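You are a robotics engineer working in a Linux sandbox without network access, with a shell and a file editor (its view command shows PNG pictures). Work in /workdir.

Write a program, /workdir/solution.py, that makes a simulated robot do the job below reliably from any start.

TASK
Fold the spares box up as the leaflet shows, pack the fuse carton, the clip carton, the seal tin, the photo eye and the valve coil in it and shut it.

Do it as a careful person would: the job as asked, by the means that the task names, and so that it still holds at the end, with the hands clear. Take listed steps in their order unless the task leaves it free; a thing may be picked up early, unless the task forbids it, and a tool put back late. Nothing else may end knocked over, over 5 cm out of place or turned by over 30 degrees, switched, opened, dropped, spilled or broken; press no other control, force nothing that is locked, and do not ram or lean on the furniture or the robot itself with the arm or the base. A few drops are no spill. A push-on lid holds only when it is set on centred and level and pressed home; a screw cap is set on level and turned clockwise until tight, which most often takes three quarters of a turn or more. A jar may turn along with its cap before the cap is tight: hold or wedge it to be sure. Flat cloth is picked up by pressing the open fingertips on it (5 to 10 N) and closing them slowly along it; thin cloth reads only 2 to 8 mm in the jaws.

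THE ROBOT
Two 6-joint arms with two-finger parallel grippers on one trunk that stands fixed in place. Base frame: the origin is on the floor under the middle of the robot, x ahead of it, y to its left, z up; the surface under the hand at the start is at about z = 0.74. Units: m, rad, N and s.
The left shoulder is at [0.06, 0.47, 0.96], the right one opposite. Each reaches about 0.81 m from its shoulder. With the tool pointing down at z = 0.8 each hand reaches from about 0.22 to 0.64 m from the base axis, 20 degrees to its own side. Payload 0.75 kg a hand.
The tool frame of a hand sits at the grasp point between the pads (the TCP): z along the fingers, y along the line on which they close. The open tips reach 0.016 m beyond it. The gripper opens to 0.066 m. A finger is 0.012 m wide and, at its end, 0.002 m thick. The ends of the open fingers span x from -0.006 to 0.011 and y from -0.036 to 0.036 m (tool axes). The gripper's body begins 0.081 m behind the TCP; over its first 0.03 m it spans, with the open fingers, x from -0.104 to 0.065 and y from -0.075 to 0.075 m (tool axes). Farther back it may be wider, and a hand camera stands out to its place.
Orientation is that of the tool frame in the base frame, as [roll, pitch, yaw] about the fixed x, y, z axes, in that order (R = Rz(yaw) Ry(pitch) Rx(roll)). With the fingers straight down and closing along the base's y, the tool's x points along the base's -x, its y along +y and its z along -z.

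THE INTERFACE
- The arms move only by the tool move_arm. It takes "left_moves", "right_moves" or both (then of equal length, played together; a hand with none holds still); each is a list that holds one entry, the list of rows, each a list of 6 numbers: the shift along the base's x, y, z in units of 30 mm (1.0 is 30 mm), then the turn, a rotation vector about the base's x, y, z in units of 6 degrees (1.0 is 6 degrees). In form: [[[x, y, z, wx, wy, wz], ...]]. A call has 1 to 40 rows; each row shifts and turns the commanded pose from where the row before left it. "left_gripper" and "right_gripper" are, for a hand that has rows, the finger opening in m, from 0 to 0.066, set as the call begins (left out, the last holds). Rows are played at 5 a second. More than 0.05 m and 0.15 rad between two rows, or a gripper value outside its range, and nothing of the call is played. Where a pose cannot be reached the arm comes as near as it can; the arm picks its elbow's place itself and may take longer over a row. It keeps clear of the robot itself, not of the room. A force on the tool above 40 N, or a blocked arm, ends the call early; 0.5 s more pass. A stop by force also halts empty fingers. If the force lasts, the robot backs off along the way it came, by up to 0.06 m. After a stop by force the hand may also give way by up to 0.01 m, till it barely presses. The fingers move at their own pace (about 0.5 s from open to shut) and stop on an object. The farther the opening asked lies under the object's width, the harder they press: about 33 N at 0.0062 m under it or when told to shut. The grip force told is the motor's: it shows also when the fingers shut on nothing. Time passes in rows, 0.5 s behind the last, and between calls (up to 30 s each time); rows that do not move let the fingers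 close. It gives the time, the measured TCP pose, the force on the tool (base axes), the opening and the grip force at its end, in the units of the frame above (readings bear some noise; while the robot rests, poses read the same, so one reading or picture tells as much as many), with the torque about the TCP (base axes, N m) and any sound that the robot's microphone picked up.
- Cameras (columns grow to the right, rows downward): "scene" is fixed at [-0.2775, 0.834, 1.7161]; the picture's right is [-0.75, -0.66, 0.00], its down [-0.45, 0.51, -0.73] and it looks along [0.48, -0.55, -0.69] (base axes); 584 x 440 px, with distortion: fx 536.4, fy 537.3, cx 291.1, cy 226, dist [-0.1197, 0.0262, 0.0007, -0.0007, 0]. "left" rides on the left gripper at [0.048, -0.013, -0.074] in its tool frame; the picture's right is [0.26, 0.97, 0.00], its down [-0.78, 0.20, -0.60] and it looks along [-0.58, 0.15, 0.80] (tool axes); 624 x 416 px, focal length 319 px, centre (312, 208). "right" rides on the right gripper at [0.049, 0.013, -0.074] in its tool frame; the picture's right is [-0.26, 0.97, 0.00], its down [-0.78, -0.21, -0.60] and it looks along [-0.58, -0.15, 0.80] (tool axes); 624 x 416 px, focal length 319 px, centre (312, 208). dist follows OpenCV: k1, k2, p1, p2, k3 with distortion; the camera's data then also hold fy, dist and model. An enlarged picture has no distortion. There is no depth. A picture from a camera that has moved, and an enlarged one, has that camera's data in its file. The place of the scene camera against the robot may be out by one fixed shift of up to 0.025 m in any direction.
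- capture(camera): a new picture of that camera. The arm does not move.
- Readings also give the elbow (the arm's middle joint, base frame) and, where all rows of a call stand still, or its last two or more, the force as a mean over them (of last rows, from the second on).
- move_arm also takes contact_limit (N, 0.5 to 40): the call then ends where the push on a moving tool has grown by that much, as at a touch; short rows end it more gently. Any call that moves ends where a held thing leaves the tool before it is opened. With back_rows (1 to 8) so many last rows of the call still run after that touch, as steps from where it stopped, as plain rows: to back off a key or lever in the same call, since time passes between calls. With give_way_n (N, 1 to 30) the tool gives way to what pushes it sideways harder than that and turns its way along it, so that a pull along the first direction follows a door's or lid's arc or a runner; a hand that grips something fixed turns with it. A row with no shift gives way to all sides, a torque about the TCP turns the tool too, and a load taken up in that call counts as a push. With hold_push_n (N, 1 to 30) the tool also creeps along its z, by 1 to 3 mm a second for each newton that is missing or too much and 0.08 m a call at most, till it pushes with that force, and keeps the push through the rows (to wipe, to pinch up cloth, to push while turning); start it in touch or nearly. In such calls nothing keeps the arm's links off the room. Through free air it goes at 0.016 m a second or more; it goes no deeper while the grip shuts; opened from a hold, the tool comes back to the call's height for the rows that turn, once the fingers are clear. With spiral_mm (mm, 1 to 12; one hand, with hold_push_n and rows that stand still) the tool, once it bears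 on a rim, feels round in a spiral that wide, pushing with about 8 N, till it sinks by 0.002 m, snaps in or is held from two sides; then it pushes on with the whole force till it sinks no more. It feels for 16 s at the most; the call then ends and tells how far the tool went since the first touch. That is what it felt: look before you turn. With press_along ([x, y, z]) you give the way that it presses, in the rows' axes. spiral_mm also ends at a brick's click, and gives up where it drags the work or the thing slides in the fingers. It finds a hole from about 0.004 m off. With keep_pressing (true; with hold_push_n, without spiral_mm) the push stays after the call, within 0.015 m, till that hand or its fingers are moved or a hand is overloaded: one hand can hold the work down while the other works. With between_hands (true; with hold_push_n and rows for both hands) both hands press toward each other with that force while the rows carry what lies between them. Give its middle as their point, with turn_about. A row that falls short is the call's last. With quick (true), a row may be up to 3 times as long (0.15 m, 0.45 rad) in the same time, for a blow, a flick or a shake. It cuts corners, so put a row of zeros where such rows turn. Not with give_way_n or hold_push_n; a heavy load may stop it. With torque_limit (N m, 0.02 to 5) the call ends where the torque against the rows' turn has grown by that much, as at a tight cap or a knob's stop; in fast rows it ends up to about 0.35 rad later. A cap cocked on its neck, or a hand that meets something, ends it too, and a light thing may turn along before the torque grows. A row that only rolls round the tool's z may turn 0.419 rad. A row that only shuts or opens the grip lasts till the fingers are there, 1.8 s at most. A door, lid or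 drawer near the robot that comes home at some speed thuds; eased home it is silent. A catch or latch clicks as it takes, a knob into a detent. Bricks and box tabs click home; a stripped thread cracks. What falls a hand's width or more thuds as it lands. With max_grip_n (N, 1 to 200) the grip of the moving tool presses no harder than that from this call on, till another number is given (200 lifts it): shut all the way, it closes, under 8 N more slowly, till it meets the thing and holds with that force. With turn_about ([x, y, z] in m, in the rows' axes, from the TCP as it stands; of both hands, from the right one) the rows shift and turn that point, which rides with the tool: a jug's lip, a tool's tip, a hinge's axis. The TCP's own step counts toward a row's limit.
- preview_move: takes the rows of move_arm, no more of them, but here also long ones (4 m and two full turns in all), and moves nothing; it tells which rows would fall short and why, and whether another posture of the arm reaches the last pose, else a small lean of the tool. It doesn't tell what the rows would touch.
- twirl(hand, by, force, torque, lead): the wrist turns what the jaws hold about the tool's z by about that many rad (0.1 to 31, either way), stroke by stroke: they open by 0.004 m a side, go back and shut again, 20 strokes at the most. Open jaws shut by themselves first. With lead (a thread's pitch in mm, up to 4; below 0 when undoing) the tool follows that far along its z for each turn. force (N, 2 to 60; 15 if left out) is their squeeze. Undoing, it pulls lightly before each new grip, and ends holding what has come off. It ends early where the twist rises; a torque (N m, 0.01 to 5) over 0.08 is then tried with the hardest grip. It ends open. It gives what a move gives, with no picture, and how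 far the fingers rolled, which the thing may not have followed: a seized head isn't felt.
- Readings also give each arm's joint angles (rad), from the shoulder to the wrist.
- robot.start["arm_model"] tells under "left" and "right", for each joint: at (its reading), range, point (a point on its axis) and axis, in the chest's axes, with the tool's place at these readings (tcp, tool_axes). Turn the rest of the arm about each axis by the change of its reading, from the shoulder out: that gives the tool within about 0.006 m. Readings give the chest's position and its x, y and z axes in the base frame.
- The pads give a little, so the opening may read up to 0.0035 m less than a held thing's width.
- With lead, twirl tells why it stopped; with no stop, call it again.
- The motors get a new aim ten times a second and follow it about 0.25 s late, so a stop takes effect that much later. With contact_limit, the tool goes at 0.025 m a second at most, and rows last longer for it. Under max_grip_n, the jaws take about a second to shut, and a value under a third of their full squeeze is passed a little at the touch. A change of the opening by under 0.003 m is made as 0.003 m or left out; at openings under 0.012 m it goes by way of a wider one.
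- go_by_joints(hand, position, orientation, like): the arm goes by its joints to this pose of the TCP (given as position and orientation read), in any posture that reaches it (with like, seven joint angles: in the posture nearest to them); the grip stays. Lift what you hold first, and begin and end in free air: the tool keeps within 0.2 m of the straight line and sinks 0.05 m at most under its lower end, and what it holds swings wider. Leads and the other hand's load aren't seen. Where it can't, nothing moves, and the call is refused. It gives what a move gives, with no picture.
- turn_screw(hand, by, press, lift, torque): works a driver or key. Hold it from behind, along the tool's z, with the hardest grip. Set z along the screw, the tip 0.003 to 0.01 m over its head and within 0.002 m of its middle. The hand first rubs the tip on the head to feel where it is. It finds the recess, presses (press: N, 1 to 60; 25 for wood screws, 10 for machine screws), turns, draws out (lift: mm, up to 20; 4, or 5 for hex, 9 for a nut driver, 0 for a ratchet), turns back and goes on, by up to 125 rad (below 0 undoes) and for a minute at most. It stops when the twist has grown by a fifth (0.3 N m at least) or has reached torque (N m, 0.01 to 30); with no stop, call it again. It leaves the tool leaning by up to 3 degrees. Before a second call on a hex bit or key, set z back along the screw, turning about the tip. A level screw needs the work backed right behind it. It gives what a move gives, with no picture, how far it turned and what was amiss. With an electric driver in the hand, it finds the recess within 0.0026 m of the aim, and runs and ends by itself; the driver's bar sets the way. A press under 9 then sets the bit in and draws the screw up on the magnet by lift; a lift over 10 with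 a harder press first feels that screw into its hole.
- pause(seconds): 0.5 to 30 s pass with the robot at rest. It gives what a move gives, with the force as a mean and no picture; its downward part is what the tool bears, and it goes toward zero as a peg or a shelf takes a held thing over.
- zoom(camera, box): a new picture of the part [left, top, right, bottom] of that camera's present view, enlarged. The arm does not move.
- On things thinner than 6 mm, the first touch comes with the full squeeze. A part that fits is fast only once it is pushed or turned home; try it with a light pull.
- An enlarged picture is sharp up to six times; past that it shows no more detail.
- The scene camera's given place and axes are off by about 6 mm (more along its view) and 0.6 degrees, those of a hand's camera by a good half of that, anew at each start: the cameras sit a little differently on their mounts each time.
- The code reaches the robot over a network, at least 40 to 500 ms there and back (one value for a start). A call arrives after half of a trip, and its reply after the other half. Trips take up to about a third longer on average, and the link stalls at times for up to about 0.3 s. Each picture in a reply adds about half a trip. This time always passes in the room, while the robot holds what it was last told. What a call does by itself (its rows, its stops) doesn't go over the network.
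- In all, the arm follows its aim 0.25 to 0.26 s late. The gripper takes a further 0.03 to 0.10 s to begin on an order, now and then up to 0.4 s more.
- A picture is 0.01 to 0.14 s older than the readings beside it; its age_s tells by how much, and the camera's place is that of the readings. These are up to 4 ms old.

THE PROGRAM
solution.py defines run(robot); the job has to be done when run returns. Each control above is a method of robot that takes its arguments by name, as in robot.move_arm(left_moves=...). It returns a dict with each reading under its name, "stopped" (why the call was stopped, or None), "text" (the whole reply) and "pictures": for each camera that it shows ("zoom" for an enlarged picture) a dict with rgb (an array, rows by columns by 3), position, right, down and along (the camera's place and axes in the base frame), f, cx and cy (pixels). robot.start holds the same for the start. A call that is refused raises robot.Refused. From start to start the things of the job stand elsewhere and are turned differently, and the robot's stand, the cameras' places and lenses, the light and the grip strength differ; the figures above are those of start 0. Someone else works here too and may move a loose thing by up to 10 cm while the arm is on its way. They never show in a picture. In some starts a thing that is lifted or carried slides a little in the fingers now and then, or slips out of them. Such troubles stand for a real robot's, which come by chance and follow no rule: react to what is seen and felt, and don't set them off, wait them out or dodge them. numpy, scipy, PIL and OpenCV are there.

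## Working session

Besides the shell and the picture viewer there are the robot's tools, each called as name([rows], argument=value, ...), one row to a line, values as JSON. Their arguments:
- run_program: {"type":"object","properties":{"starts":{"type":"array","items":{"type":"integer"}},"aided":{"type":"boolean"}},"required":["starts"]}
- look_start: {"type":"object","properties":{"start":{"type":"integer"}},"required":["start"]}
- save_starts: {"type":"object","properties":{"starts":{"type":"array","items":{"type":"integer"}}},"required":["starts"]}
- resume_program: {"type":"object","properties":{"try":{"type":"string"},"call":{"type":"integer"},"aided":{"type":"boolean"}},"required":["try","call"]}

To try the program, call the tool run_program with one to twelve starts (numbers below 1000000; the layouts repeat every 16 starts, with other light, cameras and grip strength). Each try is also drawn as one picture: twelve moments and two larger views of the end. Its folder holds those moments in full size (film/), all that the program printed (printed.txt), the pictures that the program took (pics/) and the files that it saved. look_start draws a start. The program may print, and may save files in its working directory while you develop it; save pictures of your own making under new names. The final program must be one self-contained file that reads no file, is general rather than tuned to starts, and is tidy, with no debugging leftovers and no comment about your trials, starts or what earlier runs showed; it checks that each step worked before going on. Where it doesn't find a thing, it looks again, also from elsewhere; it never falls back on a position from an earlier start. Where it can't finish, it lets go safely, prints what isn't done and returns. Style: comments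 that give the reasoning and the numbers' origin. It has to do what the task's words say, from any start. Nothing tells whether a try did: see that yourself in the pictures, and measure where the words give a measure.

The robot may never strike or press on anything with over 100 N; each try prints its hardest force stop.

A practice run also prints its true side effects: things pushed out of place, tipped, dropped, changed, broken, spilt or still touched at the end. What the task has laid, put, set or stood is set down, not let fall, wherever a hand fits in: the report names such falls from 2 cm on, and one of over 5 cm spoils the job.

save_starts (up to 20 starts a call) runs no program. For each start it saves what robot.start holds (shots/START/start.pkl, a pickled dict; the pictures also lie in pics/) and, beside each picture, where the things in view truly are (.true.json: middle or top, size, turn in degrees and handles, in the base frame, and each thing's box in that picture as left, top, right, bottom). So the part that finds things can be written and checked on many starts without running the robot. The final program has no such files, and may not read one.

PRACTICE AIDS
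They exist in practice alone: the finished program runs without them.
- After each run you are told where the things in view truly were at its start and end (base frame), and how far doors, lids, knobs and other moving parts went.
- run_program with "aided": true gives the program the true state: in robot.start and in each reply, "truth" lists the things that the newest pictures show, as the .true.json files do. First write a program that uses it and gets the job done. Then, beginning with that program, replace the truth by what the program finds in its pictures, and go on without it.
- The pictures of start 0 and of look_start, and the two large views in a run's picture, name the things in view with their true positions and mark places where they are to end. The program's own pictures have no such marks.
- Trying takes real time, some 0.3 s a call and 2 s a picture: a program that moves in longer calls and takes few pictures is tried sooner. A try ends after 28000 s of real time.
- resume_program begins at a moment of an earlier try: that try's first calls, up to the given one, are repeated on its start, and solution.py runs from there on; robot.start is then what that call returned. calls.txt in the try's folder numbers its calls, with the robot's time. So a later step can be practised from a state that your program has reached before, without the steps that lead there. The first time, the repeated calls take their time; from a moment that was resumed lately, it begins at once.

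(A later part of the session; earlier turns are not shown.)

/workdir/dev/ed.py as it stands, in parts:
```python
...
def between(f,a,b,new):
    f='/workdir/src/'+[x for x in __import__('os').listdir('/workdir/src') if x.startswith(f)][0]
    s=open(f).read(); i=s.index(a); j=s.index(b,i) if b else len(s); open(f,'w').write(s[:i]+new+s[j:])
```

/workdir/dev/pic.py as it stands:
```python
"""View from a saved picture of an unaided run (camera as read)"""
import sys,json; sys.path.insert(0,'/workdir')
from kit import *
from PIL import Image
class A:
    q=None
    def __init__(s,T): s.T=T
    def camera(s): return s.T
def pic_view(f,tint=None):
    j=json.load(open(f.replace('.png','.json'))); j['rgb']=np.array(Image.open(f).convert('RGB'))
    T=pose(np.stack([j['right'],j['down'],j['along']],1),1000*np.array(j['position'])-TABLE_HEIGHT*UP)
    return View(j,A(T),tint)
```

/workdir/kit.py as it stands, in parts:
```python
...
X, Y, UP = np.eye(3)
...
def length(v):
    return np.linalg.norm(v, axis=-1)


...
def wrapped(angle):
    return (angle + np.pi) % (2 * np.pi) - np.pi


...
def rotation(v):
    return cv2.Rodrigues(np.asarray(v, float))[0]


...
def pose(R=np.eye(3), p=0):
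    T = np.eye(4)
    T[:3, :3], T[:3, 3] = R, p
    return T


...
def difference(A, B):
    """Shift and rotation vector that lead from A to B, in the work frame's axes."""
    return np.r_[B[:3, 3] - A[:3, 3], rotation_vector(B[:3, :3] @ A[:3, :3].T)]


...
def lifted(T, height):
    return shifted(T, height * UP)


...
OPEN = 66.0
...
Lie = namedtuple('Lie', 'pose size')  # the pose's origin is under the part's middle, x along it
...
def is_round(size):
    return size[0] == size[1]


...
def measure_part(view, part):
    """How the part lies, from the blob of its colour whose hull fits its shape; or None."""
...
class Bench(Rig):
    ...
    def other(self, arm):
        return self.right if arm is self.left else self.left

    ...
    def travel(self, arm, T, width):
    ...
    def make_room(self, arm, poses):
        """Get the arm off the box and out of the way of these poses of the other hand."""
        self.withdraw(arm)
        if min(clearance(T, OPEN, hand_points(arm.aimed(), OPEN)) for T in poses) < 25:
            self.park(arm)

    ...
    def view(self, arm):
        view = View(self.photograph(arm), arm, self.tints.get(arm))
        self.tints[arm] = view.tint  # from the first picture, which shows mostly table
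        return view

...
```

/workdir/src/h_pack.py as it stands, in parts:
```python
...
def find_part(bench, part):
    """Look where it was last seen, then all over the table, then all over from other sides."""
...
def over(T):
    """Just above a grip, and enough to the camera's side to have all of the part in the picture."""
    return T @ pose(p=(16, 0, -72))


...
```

```bash
cd /workdir && cat src/c_arm.py
```

```text
# -------------------------------------------------------------------------------------- arms

JOINTS = [0, 1, 3, 4, 5, 6]  # the third of the seven readings belongs to no joint
# Each joint rests this far (rad) short of its command, held by friction, and gives way to a
# load like a spring (N mm / rad). Both as measured on these arms, from shoulder to wrist.
SLACK = vec(0.0028, 0.0125, 0.0075, 0.004, 0.0055, 0.003)
STIFFNESS = 1000 * vec(62, 285, 240, 90, 125, 10)
SAG = 10.0  # an arm's weight bends it as this force at its wrist would
PLATFORM = vec(180, 110)  # the robot keeps its hands off its platform, which ends at this x and z
BLOCKED = 20.0  # friction alone reads as up to 15 N; a hand that feels more has met something
REACH = 585.0  # shoulder to wrist; at 606 mm the elbow is straight and steers no more


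class Arm:
    """One arm: its kinematics, its calibration and the state of its commands."""

    def __init__(self, start, name):
        self.name = name
        self.side = 1 if name == 'left' else -1
        model = start['arm_model'][name]
        chest = (1000 * start['chest position'][2] - TABLE_HEIGHT) * UP
        self.home = np.array(model['at'])[JOINTS]
        self.limits = np.array(model['range'])[JOINTS]
        self.points = 1000 * np.array(model['point'])[JOINTS] + chest
        self.axes = unit(np.array(model['axis'])[JOINTS])
        x, _, z = np.array(model['tool_axes'])
        self.home_tool = pose(tool_axes(z, x), 1000 * np.array(model['tcp']) + chest)
        self.shoulder = self.points[1]
        self.read(start)

        tcp = 1000 * np.array(start[name + '_position']) - TABLE_HEIGHT * UP
        roll, pitch, yaw = start[name + '_orientation']
        axes = rotation(yaw * UP) @ rotation(pitch * Y) @ rotation(roll * X)
        lens = start['pictures'][name]
        camera = pose(tool_axes(lens['along'], np.array(lens['right'])),
                      1000 * np.array(lens['position']) - TABLE_HEIGHT * UP)
        self.mount = inverse(pose(axes, tcp)) @ camera
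        self.calibrate(np.zeros(18))

        self.aim = self.q  # the readings that the last move was to end at
        self.sent = self.q + self.sag(self.q)  # the joints' present order
        self.command = self.chain(self.sent)[-1]  # the same as a pose, which the next row starts from
        self.way = np.zeros(6)  # the way each joint went last
        self.push = np.zeros(3)  # the force that the hand is to exert
        self.touch = TIP  # where on the tool that force acts
        self.load = np.zeros(6)  # the part of the joints' order that makes it
        self.cargo = 0  # the opening at which it holds a part, if it does

    def read(self, reply):
        self.q = np.array(reply[self.name + '_joint angles'])[JOINTS]
        self.width = 1000 * reply[self.name + '_gripper_width']
        self.force = np.array(reply[self.name + '_force'])
        self.grip = reply[self.name + '_grip_force']

    def calibrate(self, errors):
        """Errors: six joint offsets, then the twists of the arm's stand and of its camera."""
        self.errors = errors
        self.stand = shifted(turn_about(self.shoulder, errors[9:12]), errors[6:9])
        self.eye = self.mount @ nudge(errors[12:])

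    def chain(self, q):
        """What the joints do to each link, and last the tool's pose as the robot reckons it."""
        links = [np.eye(4)]
        for point, axis, turn in zip(self.points, self.axes, q - self.home):
            links.append(links[-1] @ turn_about(point, axis * turn))
        return links[:6] + [links[6] @ self.home_tool]

    def tool(self, q=None):
        return self.stand @ self.chain((self.q if q is None else q) + self.errors[:6])[-1]

    def aimed(self):
        return self.tool(self.aim)

    def camera(self, q=None):
        return self.tool(q) @ self.eye

    def levers(self, q, point):
        """How a point of the tool moves with each joint."""
        *links, tool = self.chain(q)
        point = apply(tool, point)
        return np.array([cross(link[:3, :3] @ axis, point - apply(link, on_axis))
                         for link, axis, on_axis in zip(links, self.axes, self.points)])

    def give(self, q, point, force):
        """How far past q the joints are ordered to exert that force at a point of the tool."""
        return self.levers(q, point) @ force / STIFFNESS

    def sag(self, q):
        return self.give(q, WRIST, SAG * UP)

    def span(self, T):
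        """Distance from shoulder to wrist."""
        return length(apply(T, WRIST) - apply(self.stand, self.shoulder))

    def solve(self, T):
        """Joint readings for the pose, with the elbow up and the wrist bent down; or None."""
        move = inverse(self.stand) @ T @ inverse(self.home_tool)
        a, (_, shoulder, elbow, _, wrist, _) = self.axes, self.points
        goal = apply(move, wrist) - shoulder
        upper, fore = elbow - shoulder, wrist - elbow
        cosine = (goal @ goal - upper @ upper - fore @ fore) / (2 * length(upper) * length(fore))
        if abs(cosine) > 0.999:
            return None
        q = np.zeros(6)
        q[0] = angle_about(a[0], upper + fore, goal)
        bent = angle_about(a[2], upper, fore)
        q[2] = np.sign(bent) * np.arccos(cosine) - bent
        R = rotation(a[0] * q[0])
        q[1] = angle_about(a[1], upper + rotation(a[2] * q[2]) @ fore, R.T @ goal)
        # The last three axes meet in the wrist and make up the rest of the turn.
        rest = (R @ rotation(a[1] * q[1]) @ rotation(a[2] * q[2])).T @ move[:3, :3]
        bent = angle_about(a[4], a[3], a[5])
        q[4] = np.sign(bent) * np.arccos(np.clip(a[3] @ rest @ a[5], -1, 1)) - bent
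        R = rotation(a[4] * q[4])
        q[3] = angle_about(a[3], R @ a[5], rest @ a[5])
        q[5] = angle_about(a[5], a[4], (rotation(a[3] * q[3]) @ R).T @ rest @ a[4])
        q = wrapped(q + self.home - self.errors[:6])
        return q if (q > self.limits[:, 0]).all() and (q < self.limits[:, 1]).all() else None

    def ease(self, T, press=0):
        """The smallest margin of a pose, in millimetres or degrees; it should be above zero.

        A wrist that is nearly straight or far rolled may flip over between two rows. To press,
        the hand is ordered down and toward the robot, and even that order must clear the platform.
        """
        q = self.solve(T)
        if q is None:
            return -99
        roll, bend, spin = np.degrees(abs(q[3:]))
        ordered = hand_points(self.chain(q + self.give(q, TIP, -press * UP))[-1], OPEN)
        room = (ordered[:, ::2] - PLATFORM).max(axis=1).min()
        return min(REACH - self.span(T), bend - 14, (85 - roll) / 2, (165 - spin) / 2, room)

    def follow(self, poses):
        path = [self.solve(T) for T in poses]
        if any(q is None for q in path):
            raise Trouble(f'the {self.name} arm cannot reach that far')
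        if len(path) > 1 and abs(np.diff(path, axis=0)).max() > np.pi:
            raise Trouble(f'the {self.name} wrist cannot turn that far')
        return path

    def line(self, T, pace=15, start=None):
        """A straight path to T, with at most pace mm and 0.1 rad to a row."""
        A = self.aimed() if start is None else start
        d = difference(A, T)
        rows = int(max(length(d[:3]) / pace, length(d[3:]) / 0.1)) + 1
        return self.follow([pose(rotation(t * d[3:]) @ A[:3, :3], A[:3, 3] + t * d[:3])
                            for t in np.arange(1, rows + 1) / rows])

    def carry(self, q, point):
        """The first three joints alone bring the TCP to the point, so the wrist cannot flip."""
        q = q.copy()
        for _ in range(6):
            J = self.levers(q, np.zeros(3))[:3]
            q[:3] += np.linalg.solve(J @ J.T + 100 * np.eye(3), J @ (point - self.tool(q)[:3, 3]))
        return q

    def glide(self, start, end):
        """Through free air: the TCP on a straight line, the wrist's joints evenly."""
        a, b = self.tool(start)[:3, 3], self.tool(end)[:3, 3]
        rows = int(max(abs(end - start).max() / 0.14, length(b - a) / 40)) + 1
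        return [self.carry(start + t * (end - start), a + t * (b - a)) for t in np.arange(1, rows + 1) / rows]

    def commands(self, path, forces, take_up):
        """Tool poses to order so that the joints really pass the path and push as asked.

        Every joint that is to move is ordered past its goal by its slack. With take_up an
        extra first row only takes up that slack, so that all joints set off together.
        """
        free = self.sent - self.load
        at = self.aim if self.load.any() else self.q
        orders = []
        for k, q in enumerate(path):
            moves = abs(q - at) > 0.0011  # one step of the readings
            self.way = np.where(moves, np.sign(q - at), self.way)
            lead = self.sag(q) + self.way * SLACK
            if take_up and k == 0:
                orders.append(np.where(moves, at + lead, free) + self.load)
            at, free = np.where(moves, q, at), np.where(moves, q + lead, free)
            self.push = forces[min(k, len(forces) - 1)]
            self.load = self.give(q, self.touch, self.push)
            orders.append(free + self.load)
        self.sent, self.aim = orders[-1], path[-1]
        return [self.chain(q)[-1] for q in orders]

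    def infer_order(self, before):
        """Rows are only steps, and the robot may cut them short, so their sum drifts.

        A joint that has moved sits at the edge of its slack, and any other lies within it.
        """
        lag = self.sent - self.q - self.sag(self.q)
        miss = lag - self.way * SLACK
        doubt = np.clip(0.3 * miss, -SLACK, SLACK)  # friction is not the same twice
        moved = (self.q - before) * self.way > 0.001
        self.sent = self.sent - np.where(moved, miss - doubt, lag - np.clip(lag, -SLACK, SLACK))
        self.command = self.chain(self.sent)[-1]

    def spring(self, shift):
        """The force that it takes to bend the arm by that shift of its fingertips."""
        levers = self.levers(self.q, TIP)
        return np.linalg.solve(levers.T @ (levers / STIFFNESS[:, None]), shift)

    def trim_press(self):
        """Have the next row make up for a press that is clearly off; friction blurs it by 8 N."""
        excess = self.force[2] + self.push[2]
        if self.push[2] < 0 and not -8 < excess < 12:
            self.command = self.chain(self.sent - self.give(self.q, TIP, (excess - 3 * np.sign(excess)) * UP))[-1]
            return True
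        return False

    def forget_command(self):
        self.aim = self.sent = self.q
        self.way, self.load, self.push = np.zeros(6), np.zeros(6), np.zeros(3)


class Rig:
    """Both arms, and every call to the robot."""

    def __init__(self, robot):
        self.robot = robot
        self.left, self.right = self.arms = [Arm(robot.start, n) for n in ('left', 'right')]
        self.clicks = 0

    def note(self, reply):
        for arm in self.arms:
            arm.read(reply)
        self.clicks += str(reply.get('heard', '')).count('click')
        return reply

    def send(self, poses, grip, options):
        """Order the poses, cut into rows under the limits of 50 mm and 0.15 rad.

        Returns why the robot stopped, or None.
        """
        rows = {arm: [] for arm in poses}
        for goals in zip(*poses.values()):
            steps = [difference(arm.command, T) for arm, T in zip(poses, goals)]
            parts = int(max(max(length(d[:3]) / 48, length(d[3:]) / 0.145) for d in steps)) + 1
            for arm, T, d in zip(poses, goals, steps):
                rows[arm] += [(np.r_[d[:3] / 30, np.degrees(d[3:]) / 6] / parts).tolist()] * parts
                arm.command = T
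        widths = {arm.name + '_gripper': float(np.clip(w / 1000, 0, 0.066)) for arm, w in grip.items()}
        for k in range(0, max(map(len, rows.values())), 40):
            moves = {arm.name + '_moves': [rows[arm][k:k + 40]] for arm in rows}
            clenched = [arm for arm in self.arms if arm.width < 0.7 and arm.grip > 13 and not grip.get(arm)]
            stopped = self.note(self.robot.move_arm(**moves, **widths, **options))['stopped']
            # A force stop just after the last row is not told, but it also slackens empty fingers.
            if not stopped and any(arm.grip < 2 for arm in clenched):
                stopped = 'by force'
            if stopped:
                # After a stop the robot takes the measured poses of both arms as their orders.
                for arm in self.arms:
                    arm.command = arm.chain(arm.q)[-1]
                return stopped
        return None

    def order(self, poses, grip, options):
        """The same, but after a stop a hand that was pinning the box is made to press again."""
        idle = {arm: [arm.command] * 2 for arm in self.arms if arm not in poses}
        stopped = self.send(poses, grip, options)
        if stopped:
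            shut = {arm: 0 for arm in idle if arm.width < 0.7}
            again = idle and self.send(idle, shut, {})
            if not again and any(arm.trim_press() for arm in idle):
                again = self.send(idle, {}, {})
            for arm in self.arms if again else poses:
                arm.forget_command()
        return stopped

    def play(self, paths, grip=None, push=None, take_up=True, learn=True, **options):
        """Move arms along joint paths, one entry to a row.

        grip: openings to set. push: a force for the hand to exert, or one for each row.
        A stop by force is Trouble, unless the hands were told to push.
        """
        rows = max(map(len, paths.values()))
        paths = {arm: list(path) + [path[-1]] * (rows - len(path)) for arm, path in paths.items()}
        before = {arm: arm.q for arm in paths}
        orders = {arm: arm.commands(path, np.atleast_2d((push or {}).get(arm, np.zeros(3))), take_up)
                  for arm, path in paths.items()}
        stopped = self.order(orders, grip or {}, options)
        if any(arm.cargo and (stopped or arm.width < arm.cargo - 4) for arm in paths):
            raise Trouble('a part has slipped or met something')
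        if not stopped:
            for arm in paths:
                if learn and not arm.load.any() and length(arm.force) < BLOCKED:
                    arm.infer_order(before[arm])
        elif 'left the tool' in stopped:  # card that slides out of the fingers is no obstacle
            k = np.argmin(sum(abs(np.array(path) - arm.q).sum(axis=1) for arm, path in paths.items()))
            self.play({arm: path[k:] for arm, path in paths.items()}, grip, None, False, learn, **options)
        elif not push:
            raise Trouble('a hand met something')

    def go(self, arm, T, pace=15, width=None, within=None, **options):
        self.play({arm: arm.line(T, pace)}, None if width is None else {arm: width}, **options)
        if within:
            self.settle(arm, within)

    def settle(self, arm, within, tries=3):
        for _ in range(tries):
            if length(difference(arm.tool(), arm.aimed())[:3]) > within:
                self.play({arm: [arm.aim]}, take_up=False)

    def relax(self, arm):
        """Stop pushing: the arm is ordered to where it is."""
        arm.forget_command()
        arm.sent = arm.q + arm.sag(arm.q)
        self.order({arm: [arm.chain(arm.sent)[-1]]}, {}, {})

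    def squeeze(self, arm, width, force):
        """A row that moves nothing else lasts until the fingers are there."""
        self.order({arm: [arm.command]}, {arm: width}, {'max_grip_n': force})

    def pause(self, seconds):
        self.note(self.robot.pause(seconds=seconds))

    def photograph(self, arm):
        self.pause(0.5)  # the arm follows late, and a picture is older than its readings
        return self.robot.capture(camera=arm.name)['pictures'][arm.name]
```

```bash
cd /workdir && cat src/i_lid.py src/j_run.py
```

```text
# ---------------------------------------------------------------------------------- shutting
# The lid's crease stays sprung, and so does the flap's. Once the flap is behind the front
# wall the two springs hold each other. Until then one hand has to pin the box against the
# lid's spring, and then the two hands take the box between them.

STEEP = 79  # behind a flatter lid the hand fits only at its edge


def wing_grip_pose(box, back, lid, off=0):
    """On both faces of the near wing, which is the only handle on the flat lid."""
    outward = ray(np.interp(back + lid, (0, 60), (70, 115)))
    return grip_pose(box, on_lid(back, lid, 85, 22) + off * outward - (WING_X - 2) * X, -outward, Y)


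def lid_pose(box, back, lid, r, tilt, width=0, off=0):
    """A fingertip behind the lid, r from its hinge; the hand is tilted back."""
    tip = on_lid(back, lid, 154.6, -2.5) - (154.6 - r) * ray(max(back + lid, STEEP))
    return finger_pose(box, tip + off * Y, -ray(90 - tilt), ray(-tilt), width, -X)


def back_corner_pose(box, lid, play):
    """One fingertip on the lid and the other behind the back wall. Also gives the opening."""
    tip = on_lid(90, lid, 50, -2.5)
    y = END_Y + CARD / 2 + play - tip[1]
    z = min(tip[2] - 38, np.sqrt(65 ** 2 - y ** 2), 1.15 * y)
    return lid_pose(box, 90, lid, 50, np.degrees(np.arctan2(z, y)), np.hypot(y, z)), np.hypot(y, z)


def front_corner_pose(box, lid, slope, width):
    """One fingertip on the lid and the other, sloping down from it, before the flap."""
    closing = 90 + lid + slope
    return finger_pose(box, on_lid(90, lid, 123, -2.5), ray(closing + 90), ray(closing), width, -X)


def wall_top_pose(box):
    """Shut fingertips on the front wall, with the hand lying back out of the lid's way."""
    return grip_pose(box, vec(0, -77, 56) + 5 * ray(45), vec(0, 1, -1), vec(0, 1, 1))


def lift_lid(bench, arm):
    """Crease the back wall far enough for a finger to get under the lid."""
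    box = bench.box
    back, lid = box.angles['back wall'], box.angles['lid']
    take_card(bench, arm, wing(NEAR), wing_grip_pose(box, back, lid, 38), wing_grip_pose(box, back, lid))
    arm.touch = TIP
    states = [(angle, min(angle / 3, 8)) for angle in np.linspace(back, 58, 16)]
    bench.play({arm: arm.follow([wing_grip_pose(box, *state) for state in states])},
               push={arm: [box.along(3 * ray(angle + 40)) for angle, _ in states]})
    bench.pause(HOLD)
    bench.play({arm: arm.follow([wing_grip_pose(box, *state) for state in np.linspace((58, 8), (22, 6), 8)])})
    bench.play({arm: [arm.aim] + arm.line(wing_grip_pose(box, 22, 6, 48))}, {arm: 30}, max_grip_n=200)


def lower_lid(bench, arm):
    """Push the back wall up, and the lid over until its flap hangs before the front wall."""
    box = bench.box
    back, lid = box.angles['back wall'], box.angles['lid']

    def push(*states):
        way = np.vstack([np.linspace(a, b, 9)[1:] for a, b in zip(states, states[1:])])
        bench.play({arm: arm.follow([lid_pose(box, *state) for state in way])})

    if lid < 39:
        bench.travel(arm, lid_pose(box, back, lid, 122, 38, off=22), 0)
        push((back, lid, 123, 38), (back + 15, max(lid, 12), 123, 38), (90, max(lid, 26), 123, 38))
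        bench.pause(4)
        push((90, max(lid, 26), 123, 38), (90, 45, 60, 40))
    else:  # near the hinge, or a lid creased this far would bring its wings down on the back ears
        bench.travel(arm, lid_pose(box, back, lid, 18, 48, off=45), 0)
        push((back, lid, 18, 48), (90, 45, 18, 48), (90, 45, 18, 40))
    bench.go(arm, lid_pose(box, 90, 45, 50, 38, 65), 6, 65)  # the outer finger passes over the corner
    for angle, play in ((48, 8), (55, 4), (62, 2)):  # farther on, the flap would meet the pinning hand
        T, width = back_corner_pose(box, angle, play)
        bench.go(arm, T, 6, width)
    bench.settle(arm, 1.5)


# Stages of tucking the flap in: the lid's angle, the slope of the line between the fingertips
# and their opening. They open again only once that line is nearly level, or the lid would rise.
TUCK_STAGES = [(68, 46, 48), (68, 52, 35), (73, 52, 35), (79, 52, 35), (80, 20, 35), (83, 20, 60), (90, 20, 60)]


def tuck_flap(bench, front, back):
    """The front hand bends the flap in past square and brings it down behind the front wall."""
    box = bench.box
    bench.pins.clear()
    bench.play({front: [front.aim] * 2 + front.line(backed(lifted(front.aimed(), 3), 70), 10)})
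    bench.go(front, backed(front_corner_pose(box, 66, 40, 64), 50), width=64)
    bench.go(front, front_corner_pose(box, 66, 40, 64), 8)
    for lid, slope, width in TUCK_STAGES:
        T, opening = back_corner_pose(box, lid - 2, 1)
        bench.play({front: front.line(front_corner_pose(box, lid, slope, width), 5), back: back.line(T, 5)},
                   {front: width, back: opening})
    bench.pause(HOLD)
    for arm in (back, front):
        bench.play({arm: [arm.aim] + arm.line(backed(arm.aimed(), 60), 8)}, {arm: OPEN})


def see_lid(bench):
    """From low behind, where a lid that stands ajar shows against the table."""
    bench.see(BACK, 0, {'back wall': 88, 'lid': 92}, slants=(50, 42, 35))


def lid_gap(box):
    """How high the lid's front edge stands over the walls."""
    return on_lid(box.angles['back wall'], box.angles['lid'], FLAP_Y - LID_Y)[2] - on_lid(90, 90, 0)[2]


def is_tucked(box):
    """A flap that is not behind the front wall holds the lid up by all its depth."""
    return box.angles['back wall'] > 75 and lid_gap(box) < 0.7 * FLAP_DEPTH


def shut_lid(bench):
    front, back = bench.arm_at(FRONT), bench.arm_at(BACK)

    def step(_):
        if front not in bench.pins:
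            bench.withdraw(back)
            bench.press(front, wall_top_pose(bench.box), 16)
            bench.pins[front] = 'lid'
        angles = bench.box.angles
        if on_lid(angles['back wall'], angles['lid'], FLAP_Y - LID_Y)[2] < 42:
            lift_lid(bench, back)
            bench.see(BACK, 170, {'back wall': 18, 'lid': 8})
            return
        lower_lid(bench, back)
        bench.box = bench.box.changed({'back wall': 49, 'lid': 35})  # what the creases keep if it springs open
        tuck_flap(bench, front, back)
        bench.withdraw(front, back)
        see_lid(bench)

    bench.until(lambda: is_tucked(bench.box), step, 6, bench.recheck(BACK, 100, 'back wall', 'lid'))


def press_home(bench):
    """The back wall gives a little once it is let go, and lifts the lid. Friction keeps it where it is pressed."""
    arm, presses = bench.arm_at(FRONT), 0

    def step(_):
        nonlocal presses
        shut_lid(bench)
        T = pressing_pose(arm, bench.box.point((0, -50, 55.5 - 1.5 * presses)), 10)  # level, its top is at 56
        bench.travel(arm, lifted(T, 12 + max(0, lid_gap(bench.box))), 0)
        bench.go(arm, T, 4, within=1.5)
        bench.pause(HOLD)
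        bench.withdraw(arm)
        see_lid(bench)
        presses += 1

    # The walls' rims blend with the lid's, so that a level lid reads up to 8 mm ajar.
    bench.until(lambda: presses and is_tucked(bench.box) and lid_gap(bench.box) < 11, step, 4, lambda: see_lid(bench))
# ----------------------------------------------------------------------------------- the job

STEPS = [('find the blank', Bench.calibrate),
         ('clear the work area', clear_work_area),
         *[(f'fold up the {side(u)}', fold_side, u) for u in (FAR, NEAR)],
         *[(f'turn in the {ear(u, v)}', fold_ear, u, v) for v in (BACK, FRONT) for u in (NEAR, FAR)],
         ('raise and lock the front wall', fold_front),
         *[(f'crease the {wing(u)}', fold_wing, u) for u in (NEAR, FAR)],
         ('crease the flap', fold_flap),
         ('set the box square', place_box),
         *[(f'pack the {part.name}', pack, part) for part in PARTS],
         ('shut the lid', shut_lid),
         ('press it home', press_home)]


def run(robot):
    bench = Bench(robot)
    for k, (what, step, *arguments) in enumerate(STEPS):
        try:
            step(bench, *arguments)
        except Exception as trouble:  # whatever it was, the hands still have to get clear
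            print(f'Could not {what}: {trouble}.')
            print('Not done:', '; '.join(what for what, *_ in STEPS[k:]))
            break
    try:
        bench.let_go()
        for arm in bench.arms:
            bench.park(arm)
    except (Trouble, robot.Refused) as trouble:
        print(f'The hands are not clear: {trouble}.')
```

```bash
cd /workdir && cat src/g_fold.py
```

```text
# ----------------------------------------------------------------------------------- folding

KEPT = 0.595  # share of the held angle that a crease keeps after HOLD seconds
HOLD = 6.5
LIFTED = 4.5  # an edge this high lets a fingertip under it
# Press and squeeze (N) and tilt of the fingertips' line, for one pinch after another. The
# press must hold the inner tip in place by friction while the squeeze holds the edge.
PINCHES = [(22, 10, 0), (24, 12, -0.6), (24, 12, 0.6), (24, 14, 0)]

# A panel that lies flat, in box axes: a point of its hinge, the ways out to its edge and along
# the hinge toward the working arm, its depth, the side for the hand's camera.
Flat = namedtuple('Flat', 'hinge out along depth camera')


def pinch_pose(box, arm, flat, inner, turn, width):
    return leaning_pose(box, arm, inner, flat.out * sind(turn) - UP * cosd(turn),
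                        flat.out * cosd(turn) + UP * sind(turn), width, flat.camera, flat.along)


def pinch(bench, arm, flat, turn, attempt):
    """Raise a flat panel's edge, under which no finger fits yet.

    One fingertip presses just inside the crease, the other stands on the table against the
    edge. The hand squeezes the panel between them and rolls about the inner tip.
    """
    box, out = bench.box, flat.out
    press, squeeze, rock = PINCHES[attempt % len(PINCHES)]
    width = min(OPEN, flat.depth + 13)
    level = rock - np.degrees(CARD / width)  # the outer tip stands lower by the card's thickness
    inner = flat.hinge + out * (flat.depth + 5 - width) + (CARD + 0.5) * UP

    def push(down):
        return -down * UP - 4 * box.along(out)  # the inward 4 N keep the outer tip at the edge

    bench.travel(arm, pinch_pose(box, arm, flat, inner + 8 * UP, level, width), width)
    bench.settle(arm, 1)
    arm.touch = TIP
    path = arm.line(pinch_pose(box, arm, flat, inner, level, width), 4)
    bench.play({arm: path + path[-1:]}, push={arm: np.outer((0, 0.35, 0.7, 1), -5 * UP)})
    inner = inner - 7 * out
    bench.play({arm: arm.line(pinch_pose(box, arm, flat, inner, level, width), 4)}, push={arm: push(5)})
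    bench.play({arm: [arm.aim] * 2}, push={arm: [push(0.6 * press), push(press)]}, take_up=False)
    bench.squeeze(arm, width - 20, squeeze)

    held = arm.width
    inner = inner + out * (width - held) / 2
    arm.touch = apply(inverse(pinch_pose(box, arm, flat, inner, level, held)), box.point(inner))
    steps = int(turn / 4.5)
    for k, angle in enumerate(np.linspace(0, turn, steps + 1)[1:], 1):
        x, z = held + 2 - flat.depth * (1 - cosd(angle)), flat.depth * sind(angle)  # from tip to edge
        roll = level + np.degrees(np.arctan2(z, x))
        T = pinch_pose(box, arm, flat, inner, roll, np.hypot(x, z) - 2)
        bench.play({arm: arm.follow([T])}, push={arm: push(press + 6)}, max_grip_n=squeeze + min(4, angle / 4))
        press -= max(0, arm.force[2] - 27)  # well under the force stop
        if arm.width < held - 12:  # the edge has slipped off; what it gained so far is kept
            break
        if k in (steps // 2, steps - 2, steps):
            bench.pause(2.5)
    # The press comes off first, and the fingers open before they roll back.
    bench.play({arm: arm.follow([lifted(T, 1), lifted(T, 3)])}, take_up=False, learn=False)
    back = [pinch_pose(box, arm, flat, inner + height * UP, share * roll, width)
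            for share, height in ((1, 6), (1, 8), (0.7, 10), (0.4, 12), (0, 14))]
    bench.play({arm: arm.follow(back)}, {arm: width}, max_grip_n=200)


def sweep_pose(box, arm, flat, angle, tilt, off=0):
    """The open hand's outer finger behind the panel, its tip 12 mm past the edge."""
    out = flat.out
    outward, inside = out * cosd(angle) + UP * sind(angle), UP * cosd(angle) - out * sind(angle)
    edge = flat.hinge + CARD / 2 * (UP - inside) + flat.depth * outward
    pad = tilt + 6  # the pads lean back by 6 degrees
    tip = edge - 12 * (out * sind(pad) + UP * cosd(pad) if angle < 90 - pad else outward)
    tip[2] = max(tip[2], np.clip(edge[2] - 6, 2.5, 4.5))  # no nearer to the table than the edge asks
    return leaning_pose(box, arm, tip + off * out, -out * sind(tilt) - UP * cosd(tilt),
                        UP * sind(tilt) - out * cosd(tilt), OPEN, flat.camera, flat.along, 5)


def sweep(bench, arm, flat, start, end, tilt):
    """Push a raised panel over to the angle end, hold it there and let it come back gently."""
    box = bench.box

    def poses(angles, off=0):
        return [sweep_pose(box, arm, flat, angle, tilt, off) for angle in angles]

    bench.travel(arm, lifted(*poses([start], 8 + tilt / 4), 5), OPEN)
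    bench.go(arm, *poses([start], 4), 5, within=2)
    arm.touch = apply(inverse(*poses([90])), box.point(flat.hinge + (flat.depth - 12) * UP))
    angles = np.linspace(start, end, int((end - start) / 7) + 2)
    # The crease takes 4 N at the edge, and it takes as much again to wedge the finger under.
    forces = [box.along(4 * UP * cosd(a) - 4 * flat.out * (sind(a) + max(0, 1 - a / 60))) for a in angles]
    bench.play({arm: arm.follow(poses(angles))}, push={arm: forces})
    bench.pause(HOLD)
    bench.play({arm: arm.follow(poses(np.linspace(end, 0.45 * end, 7)))}, learn=False)


def fold_flat(bench, name, flat, end, place, spots, stands, tilt=8):
    """Fold a flat panel until it stands within the range given; the arm at that end works."""
    arm, look_at = bench.arm_at(end), flat.hinge[1] + 15 * end
    held = [min(160, (stands[0] + 6) / KEPT)]
    pinches = count()

    def hands(box):
        inner = flat.hinge - 12 * flat.out + CARD * UP
        return ([sweep_pose(box, arm, flat, angle, tilt) for angle in np.linspace(15, held[0], 5)]
                + [pinch_pose(box, arm, flat, inner + height * UP, 29, OPEN) for height in (0, 10)])

    def step(_):
        bench.set_up(name, end, look_at, *place, spots, hands, [{name: 90}, {name: held[0]}])
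        angle = bench.box.angles[name]
        if flat.depth * sind(angle) < LIFTED:
            pinch(bench, arm, flat, 36, next(pinches))
            bench.see(end, look_at, {name: 8})
            return
        sweep(bench, arm, flat, angle, held[-1], tilt)
        # Folded this far, a side brings its ears down on the end walls, which bend them outward.
        bench.see(end, look_at, {name: KEPT * held[-1]} | {e: -15 for e in EARS if PANELS[e].parent == name})
        short = stands[0] + 3 - bench.box.angles[name]
        held.append(held[-1] + np.clip(short / KEPT, 0, 6) * (short < 30))

    bench.until(lambda: bench.box.angles[name] >= stands[0] + 2 - len(held), step, 10, bench.recheck(end, look_at, name))


def edge_place(bench, u, reach):
    """The x of the box that puts an edge that far from its middle where it can be pinched."""
    return bench.near_x + reach if u == NEAR else 510 - reach


def fold_side(bench, u):
    flat = Flat(vec(u * SIDE_X, -55, 0), u * X, -Y, SIDE_HEIGHT, -Y)
    spots = [(u * x, y) for x in (-10, 15, 40) for y in (45, 62)]
    fold_flat(bench, side(u), flat, FRONT, (edge_place(bench, u, SIDE_X + SIDE_HEIGHT), -35), spots, (86, 95))


def fold_wing(bench, u):
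    flat = Flat(vec(u * WING_X, 253, 0), u * X, Y, WING_DEPTH, u * Y)
    spots = [(u * x, y) for x in (-15, 5, 25) for y in (165, 178)]
    fold_flat(bench, wing(u), flat, BACK, (edge_place(bench, u, WING_X + WING_DEPTH), -60), spots, (89, 100))


def fold_flap(bench):
    """Short of square, so that it later springs against the front wall and holds the lid shut."""
    flat = Flat(vec(0, FLAP_Y, 0), Y, -X, FLAP_DEPTH, -X)
    spots = [(x, y) for x in (-45, -20, 0, 20, 45) for y in (160, 172)]
    fold_flat(bench, 'flap', flat, BACK, (360, -60), spots, (68, 84), tilt=25)


def take_card(bench, arm, name, above, *poses):
    """Come down over a standing panel's edge, go through the poses and grip it by its faces."""
    bench.travel(arm, above, 40)
    bench.settle(arm, 4)
    for T in poses:
        bench.go(arm, T, within=2)
    bench.squeeze(arm, 0, 15)
    if arm.width < 0.7:  # the pads give, so the card reads 2 mm
        raise Trouble(f'the {name} was not between the fingers')


def ear_pose(box, u, v, flip, angle, stand, height=28):
    """Fingers from above on both faces of an ear, 46 mm from its hinge; stand: the side's angle.

    The wrist has no turn to spare for an ear that is bent outward, so it then only shifts.
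    """
    up = u * X * cosd(stand) + UP * sind(stand)
    outward, camera = (v * Y * cosd(a) + (UP * cosd(stand) - u * X * sind(stand)) * sind(a) for a in (angle, max(angle, 0)))
    return grip_pose(box, vec(u * SIDE_X, v * EAR_Y, CARD / 2) + height * up + 46 * outward, -up, flip * camera)


def fold_ear(bench, u, v):
    """An ear is gripped and turned by the wrist, as a mere push would bend its side instead."""
    name, arm, held = ear(u, v), bench.arm_at(v), 152
    look = bench.recheck(v, 80 * v, name, side(u))

    def flip(box, u):
        angles = np.linspace(box.angles[ear(u, v)], held, 20)
        return max((1, -1), key=lambda f: min(arm.ease(ear_pose(box, u, v, f, a, 89)) for a in angles))

    def hands(box):
        return [ear_pose(box, k, v, way, a, 85)
                for k in (NEAR, FAR) for way in [flip(box, k)] for a in (-20, 40, 100, held)]

    def step(attempt):
        spots = [(x, -v * y) for x in (-25, 0, 25) for y in (45, 65, 95)]
        bench.set_up(('ears', v), v, 80 * v, 370, 32 if v == BACK else -52, spots, hands)
        look()
        box = bench.box
        found, stand, way = box.angles[name], box.angles[side(u)], flip(box, u)
        start, end = max(found, 0), held + 4 * attempt

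        def at(angle, stand=89, height=28):  # the side is kept square: bent outward, it would stay so
            return ear_pose(box, u, v, way, angle, stand, height)

        take_card(bench, arm, name, at(found, stand, 66), at(found, stand), at(start, stand))
        bench.play({arm: arm.follow([at(a, np.interp(a - start, (0, 20), (stand, 89)))
                                     for a in np.linspace(start, end, 22)])})
        bench.settle(arm, 2, 2)
        bench.pause(HOLD + 0.5)
        bench.play({arm: arm.follow([at(a) for a in np.linspace(end, KEPT * end, 9)])})
        bench.play({arm: [arm.aim] + arm.line(at(KEPT * end, height=62))}, {arm: 20}, max_grip_n=200)
        bench.see(v, 80 * v, {name: KEPT * end, side(u): stand})

    bench.until(lambda: bench.box.angles[name] > 78, step, 4, look)


INNER_WALL = Flat(vec(0, 55 - EDGE_Y, 0), -Y, -X, 55, -X)  # bends at both creases of the wall top
FRONT_CREASES = ('front wall', 'wall top', 'inner wall')


def front_state(box):
    """The front wall's angle, and the roll of the inner wall against it."""
    front, top, inner = (box.angles[name] for name in FRONT_CREASES)
    return front, top + inner


def front_angles(front, roll):
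    return dict(zip(FRONT_CREASES, (front, roll / 2, roll / 2)))


def front_ray(angle):
    return ray(angle) * (1, -1, 1)


PUSH_OPENING = 50


def push_pose(box, arm, front, roll, r, off=0):
    """The outer fingertip behind the inner wall, r from its hinge. At first it lies flat, as a wedge."""
    slope, depth = front + roll, EDGE_Y - INNER_Y
    tilt = np.interp(slope, (50, 130), (38, 8))
    edge = on_inner_wall(front, roll, depth, np.interp(roll, (35, 100), (0.3, 0.72)))
    tip = edge - (depth - r) * front_ray(max(slope, 84 - tilt))
    tip[2] = max(tip[2], 2.5)
    return leaning_pose(box, arm, tip - off * Y, -front_ray(90 - tilt), -front_ray(-tilt), PUSH_OPENING, -X, -X)


# Stages of rolling the inner wall over: the roll, the front wall's angle, the hand's tilt and
# the play left to the finger outside.
ROLL_STAGES = np.array([(60, 84, 47, 2), (75, 84, 36, 2), (90, 84, 23, 1), (105, 86, 12, 1), (120, 89, 2, 0),
                        (135, 90, -4, 0), (150, 90, -7, 0), (162, 90, -10, 1)])


def roll_pose(box, arm, front, roll):
    """One fingertip on the inner wall, the other outside the front wall. Also gives the opening."""
    tilt, play = (np.interp(roll, ROLL_STAGES[:, 0], column) for column in ROLL_STAGES.T[2:])
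    width = (on_inner_wall(90, roll, 39, 0.7)[1] + END_Y + CARD / 2 + play) / cosd(tilt)
    tilt = min(50, tilt + 90 - front)
    closing = front_ray(180 - tilt)
    outer = on_inner_wall(front, roll, 39, 0.7) - width * closing
    return leaning_pose(box, arm, outer, -front_ray(90 - tilt), closing, width, -X, -X), width


def push_front(bench, arm, r, stages, back):
    """Set the fingertip at r and push through the stages: front wall, roll, r and force.

    A fingertip that slid toward the hinge would buckle the inner crease, so r only grows.
    """
    box = bench.box
    start = (*np.maximum(front_state(box), 0), r, 0)
    way = [start] + [stage for stage in stages if sum(stage[:2]) > sum(start[:2]) + 10]

    def play(states):
        """The push is square to the wall, at last straight down; the wedge takes 2 N more."""
        forces = [box.along(force * front_ray(min(front + roll + 80, 265)) + 2 * Y * max(0, 1 - front / 40))
                  for front, roll, _, force in states]
        bench.play({arm: arm.follow([push_pose(box, arm, *state[:3]) for state in states])}, push={arm: forces})

    bench.travel(arm, lifted(push_pose(box, arm, *start[:3], 22), 5), PUSH_OPENING)
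    bench.settle(arm, 2)
    bench.go(arm, push_pose(box, arm, *start[:3], 2), within=2)
    arm.touch = TIP - PUSH_OPENING / 2 * np.sign(arm.aimed()[:3, 1] @ box.along(Y)) * Y
    for a, b in zip(way, way[1:]):
        play(np.linspace(a, b, 5)[1:])
    bench.pause(HOLD)
    play(np.vstack([np.linspace(a, b, 5)[1:] for a, b in zip([way[-1], *back], back)]))
    bench.relax(arm)


def raise_front(bench, arm):
    roll = front_state(bench.box)[1] + 12  # the two upper creases give that much and spring back
    stages = [(front, roll, 36 + front / 30, 2.5) for front in (15, 35, 55, 75, 90)]
    push_front(bench, arm, 36, stages, [(42, roll - 12, 39, 0)])


def crease_wall_top(bench, arm):
    """Of two creases this close together, the one that gave first would take all the bending.

    Only a push near them loads the lower one so much more (by a third) that it is the one to
    give. Ears stand up to 3 mm too high and the wall top would shove them in, so the front wall
    leans back while the inner wall comes down on them.
    """
    roll = front_state(bench.box)[1] + 8
    stages = [(72, roll, 16, 2), (90, roll + 5, 17, 4), (90, 55, 18, 10), (90, 68, 19, 10), (87, 82, 20, 10),
              (85, 96, 21, 10), (86, 110, 22, 10), (89, 122, 23, 10), (90, 132, 24, 10)]
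    push_front(bench, arm, 16, stages, [(85, 80, 24, 2), (42, 65, 24, 0)])


def lock_tabs(bench, arm):
    """Shut the fingers on both walls and push the tabs down. Tells whether they clicked.

    The tabs drag over the base, so the inner wall has to rise by their length before it can
    drop into the slots. Rocking the hand shifts it against the front wall either way.
    """
    clicks = bench.clicks

    def rocked(T, angle):
        return turn_about(apply(T, TIP), np.radians(angle) * bench.box.hand * bench.box.along(X)) @ T

    for _ in range(6):
        if arm.width > 12:
            bench.go(arm, shifted(rocked(arm.tool(), 3), bench.box.along((0, -1, 1))), width=0, learn=False)
    bench.squeeze(arm, 0, 16)
    top = arm.aimed()
    for depth in (3, 6, 9, 12):
        if bench.clicks < clicks + 2:
            bench.go(arm, lifted(rocked(top, -depth), -depth), learn=False, max_grip_n=16)
    bench.relax(arm)
    return bench.clicks > clicks


def roll_front(bench, arm):
    """Stand the front wall against the ears, roll the inner wall over them and lock it."""
    box = bench.box
    front, roll = front_state(box)

    def roll_through(stages):
        for angle, stand, *_ in stages:
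            T, width = roll_pose(box, arm, stand, angle)
            bench.go(arm, T, 6, width, push={arm: np.zeros(3)}, max_grip_n=200)

    def arc(start, end):
        bench.play({arm: arm.follow([roll_pose(box, arm, *state)[0] for state in np.linspace(start, end, 8)])})

    bench.travel(arm, *roll_pose(box, arm, front - 12, roll - 8))
    bench.settle(arm, 2)
    arc((front - 12, roll - 8), (82, roll))
    for _ in range(3):
        roll_through(ROLL_STAGES[ROLL_STAGES[:, 0] > roll + 5])
        if lock_tabs(bench, arm):
            bench.squeeze(arm, 30, 200)
            return True
        # The sprung wall would hook a finger that left upward, so the hand goes back as it came.
        roll = 90
        roll_through(ROLL_STAGES[ROLL_STAGES[:, 0] >= roll][-2::-1])
    arc((84, roll), (40, roll))
    return False


def fold_front(bench):
    arm, pinches = bench.arm_at(FRONT), count()

    def hands(box):
        return ([push_pose(box, arm, 90, 110, 22), pinch_pose(box, arm, INNER_WALL, vec(0, -129, CARD), 42, OPEN)]
                + [roll_pose(box, arm, 90, roll)[0] for roll in (75, 105, 150)])

    def step(_):
        bench.set_up('front wall', FRONT, -110, 370, -20, list(product((-15, 0, 15), (20, 35, 50))), hands)
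        front, roll = front_state(bench.box)
        if on_inner_wall(front, roll, EDGE_Y - INNER_Y, 0.5)[2] < LIFTED:
            pinch(bench, arm, INNER_WALL, 45, next(pinches))
            bench.see(FRONT, -130, front_angles(1, 8))
        elif front < 35:
            raise_front(bench, arm)
            bench.see(FRONT, -110, front_angles(52, roll))
        elif roll < 58:
            crease_wall_top(bench, arm)
            bench.see(FRONT, -110, front_angles(52, 75))
        else:
            clicked = roll_front(bench, arm)
            bench.see(FRONT, -80, front_angles(90, 180) if clicked else front_angles(55, 105))

    def locked():  # nothing but its tabs would keep the inner wall rolled this far
        front, roll = front_state(bench.box)
        return front > 80 and roll > 160

    bench.until(locked, step, 10, bench.recheck(FRONT, -100, *FRONT_CREASES))
```

```bash
cd /workdir && python - <<'E'
from dev.ed import *
between('h','''    bench.make_room(bench.other(arm), [over(T), lifted(move.goal @ move.grip, 70)])''','''    T = bench.lies[part].pose @ move.grip''','''
    def come_over():
        bench.make_room(bench.other(arm), [over(T), lifted(move.goal @ move.grip, 70)])
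        bench.travel(arm, over(T), OPEN)

    come_over()
    seen = measure_part(bench.view(arm), part)
    unclear = not seen or seen.size != lie.size
    if unclear:  # gone, or hard to tell from what is behind it
        find_part(bench, part)
        seen = bench.lies[part]
    # A round part has no yaw, and the others look the same after half a turn.
    turn = 0 if is_round(seen.size) else wrapped(2 * difference(lie.pose, seen.pose)[5]) / 2
    bench.lies[part] = Lie(pose(rotation(turn * UP) @ lie.pose[:3, :3], seen.pose[:3, 3]), seen.size)
    if seen.size != lie.size or length(difference(lie.pose, seen.pose)[:3]) > 12 or abs(turn) > 0.25:
        return False
    if unclear:
        come_over()
''')
E
sed -n '/^def pick_up/,/^def set_down/p' src/h_pack.py; ls runs/077_start46 runs/077_start46/film
```

```text
def pick_up(bench, part, move):
    """Grip the part, unless a last look from just above shows that it has been moved."""
    arm, lie = move.arm, bench.lies[part]
    T, obstacles = lie.pose @ move.grip, obstacles_to(bench, part)
    openings = [w for w in (OPEN, lie.size[1] + 16) if clearance(T, w, obstacles) > 4]
    width = min(OPEN, max(openings, default=lie.size[1] + 8))

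    def come_over():
        bench.make_room(bench.other(arm), [over(T), lifted(move.goal @ move.grip, 70)])
        bench.travel(arm, over(T), OPEN)

    come_over()
    seen = measure_part(bench.view(arm), part)
    unclear = not seen or seen.size != lie.size
    if unclear:  # gone, or hard to tell from what is behind it
        find_part(bench, part)
        seen = bench.lies[part]
    # A round part has no yaw, and the others look the same after half a turn.
    turn = 0 if is_round(seen.size) else wrapped(2 * difference(lie.pose, seen.pose)[5]) / 2
    bench.lies[part] = Lie(pose(rotation(turn * UP) @ lie.pose[:3, :3], seen.pose[:3, 3]), seen.size)
    if seen.size != lie.size or length(difference(lie.pose, seen.pose)[:3]) > 12 or abs(turn) > 0.25:
        return False
    if unclear:
        come_over()
    T = bench.lies[part].pose @ move.grip
    bench.go(arm, backed(T, 32), width=width, within=1.5)
    bench.go(arm, T, 6, within=1.5)
    bench.squeeze(arm, 0, GRIP_FORCE)
    if not holds(arm, lie):
        raise Trouble(f'the {part.name} was not between the fingers')
    return True


def set_down(bench, arm, T, height):
runs/077_start46:
calls.txt
film
film.png
pics
printed.txt
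solution.py

runs/077_start46/film:
00_0s.png
01_53s.png
02_103s.png
03_174s.png
04_275s.png
05_424s.png
06_705s.png
07_869s.png
08_1073s.png
09_1328s.png
10_1637s.png
11_1916s.png
```

View /workdir/runs/077_start46/film.png

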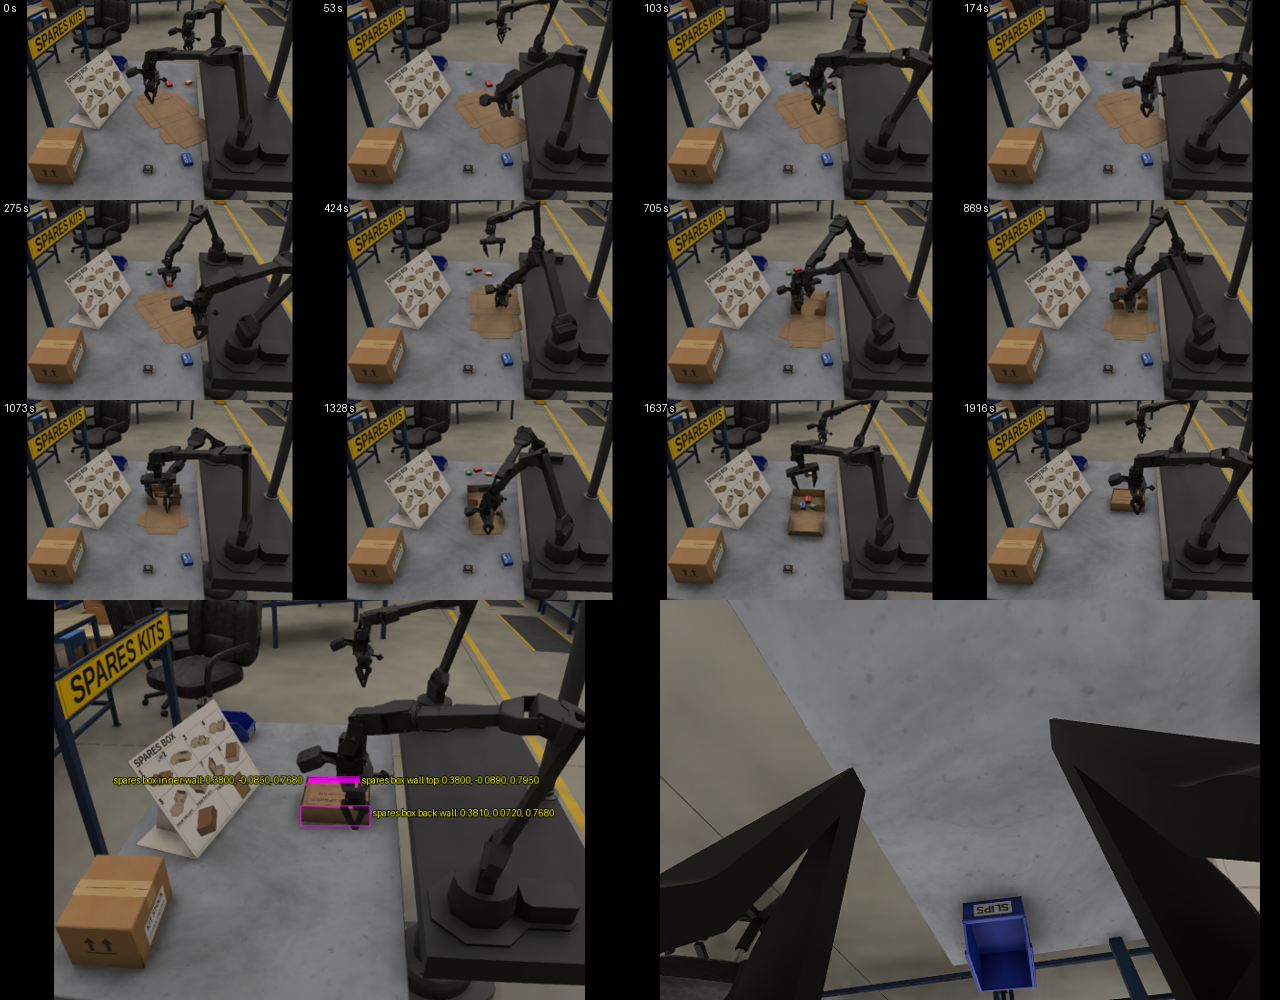

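```bash
cd /workdir && cat > dev/last.py <<'E'
"""last hand picture of each try of a run: python dev/last.py RUN [k from end]"""
import sys,glob; from PIL import Image, ImageDraw
k=int(sys.argv[2]) if len(sys.argv)>2 else 1
ds=sorted(glob.glob('runs/%s_start*'%sys.argv[1])); W,H=416,277; C=4
o=Image.new('RGB',(W*C,H*(-(-len(ds)//C))))
for i,d in enumerate(ds):
    f=sorted(glob.glob(d+'/pics/*_[lr]*.png'),key=lambda f:int(f.split('/')[-1].split('_')[0]))[-k]
    im=Image.open(f).crop((104,0,520,277)); ImageDraw.Draw(im).text((4,4),f[5:],fill=(255,255,0)); o.paste(im,(i%C*W,i//C*H))
o.save('/tmp/a.png')
E
python dev/last.py 077; cp /tmp/a.png /tmp/b.png; python dev/last.py 077 4
```

```text
(no output)
```

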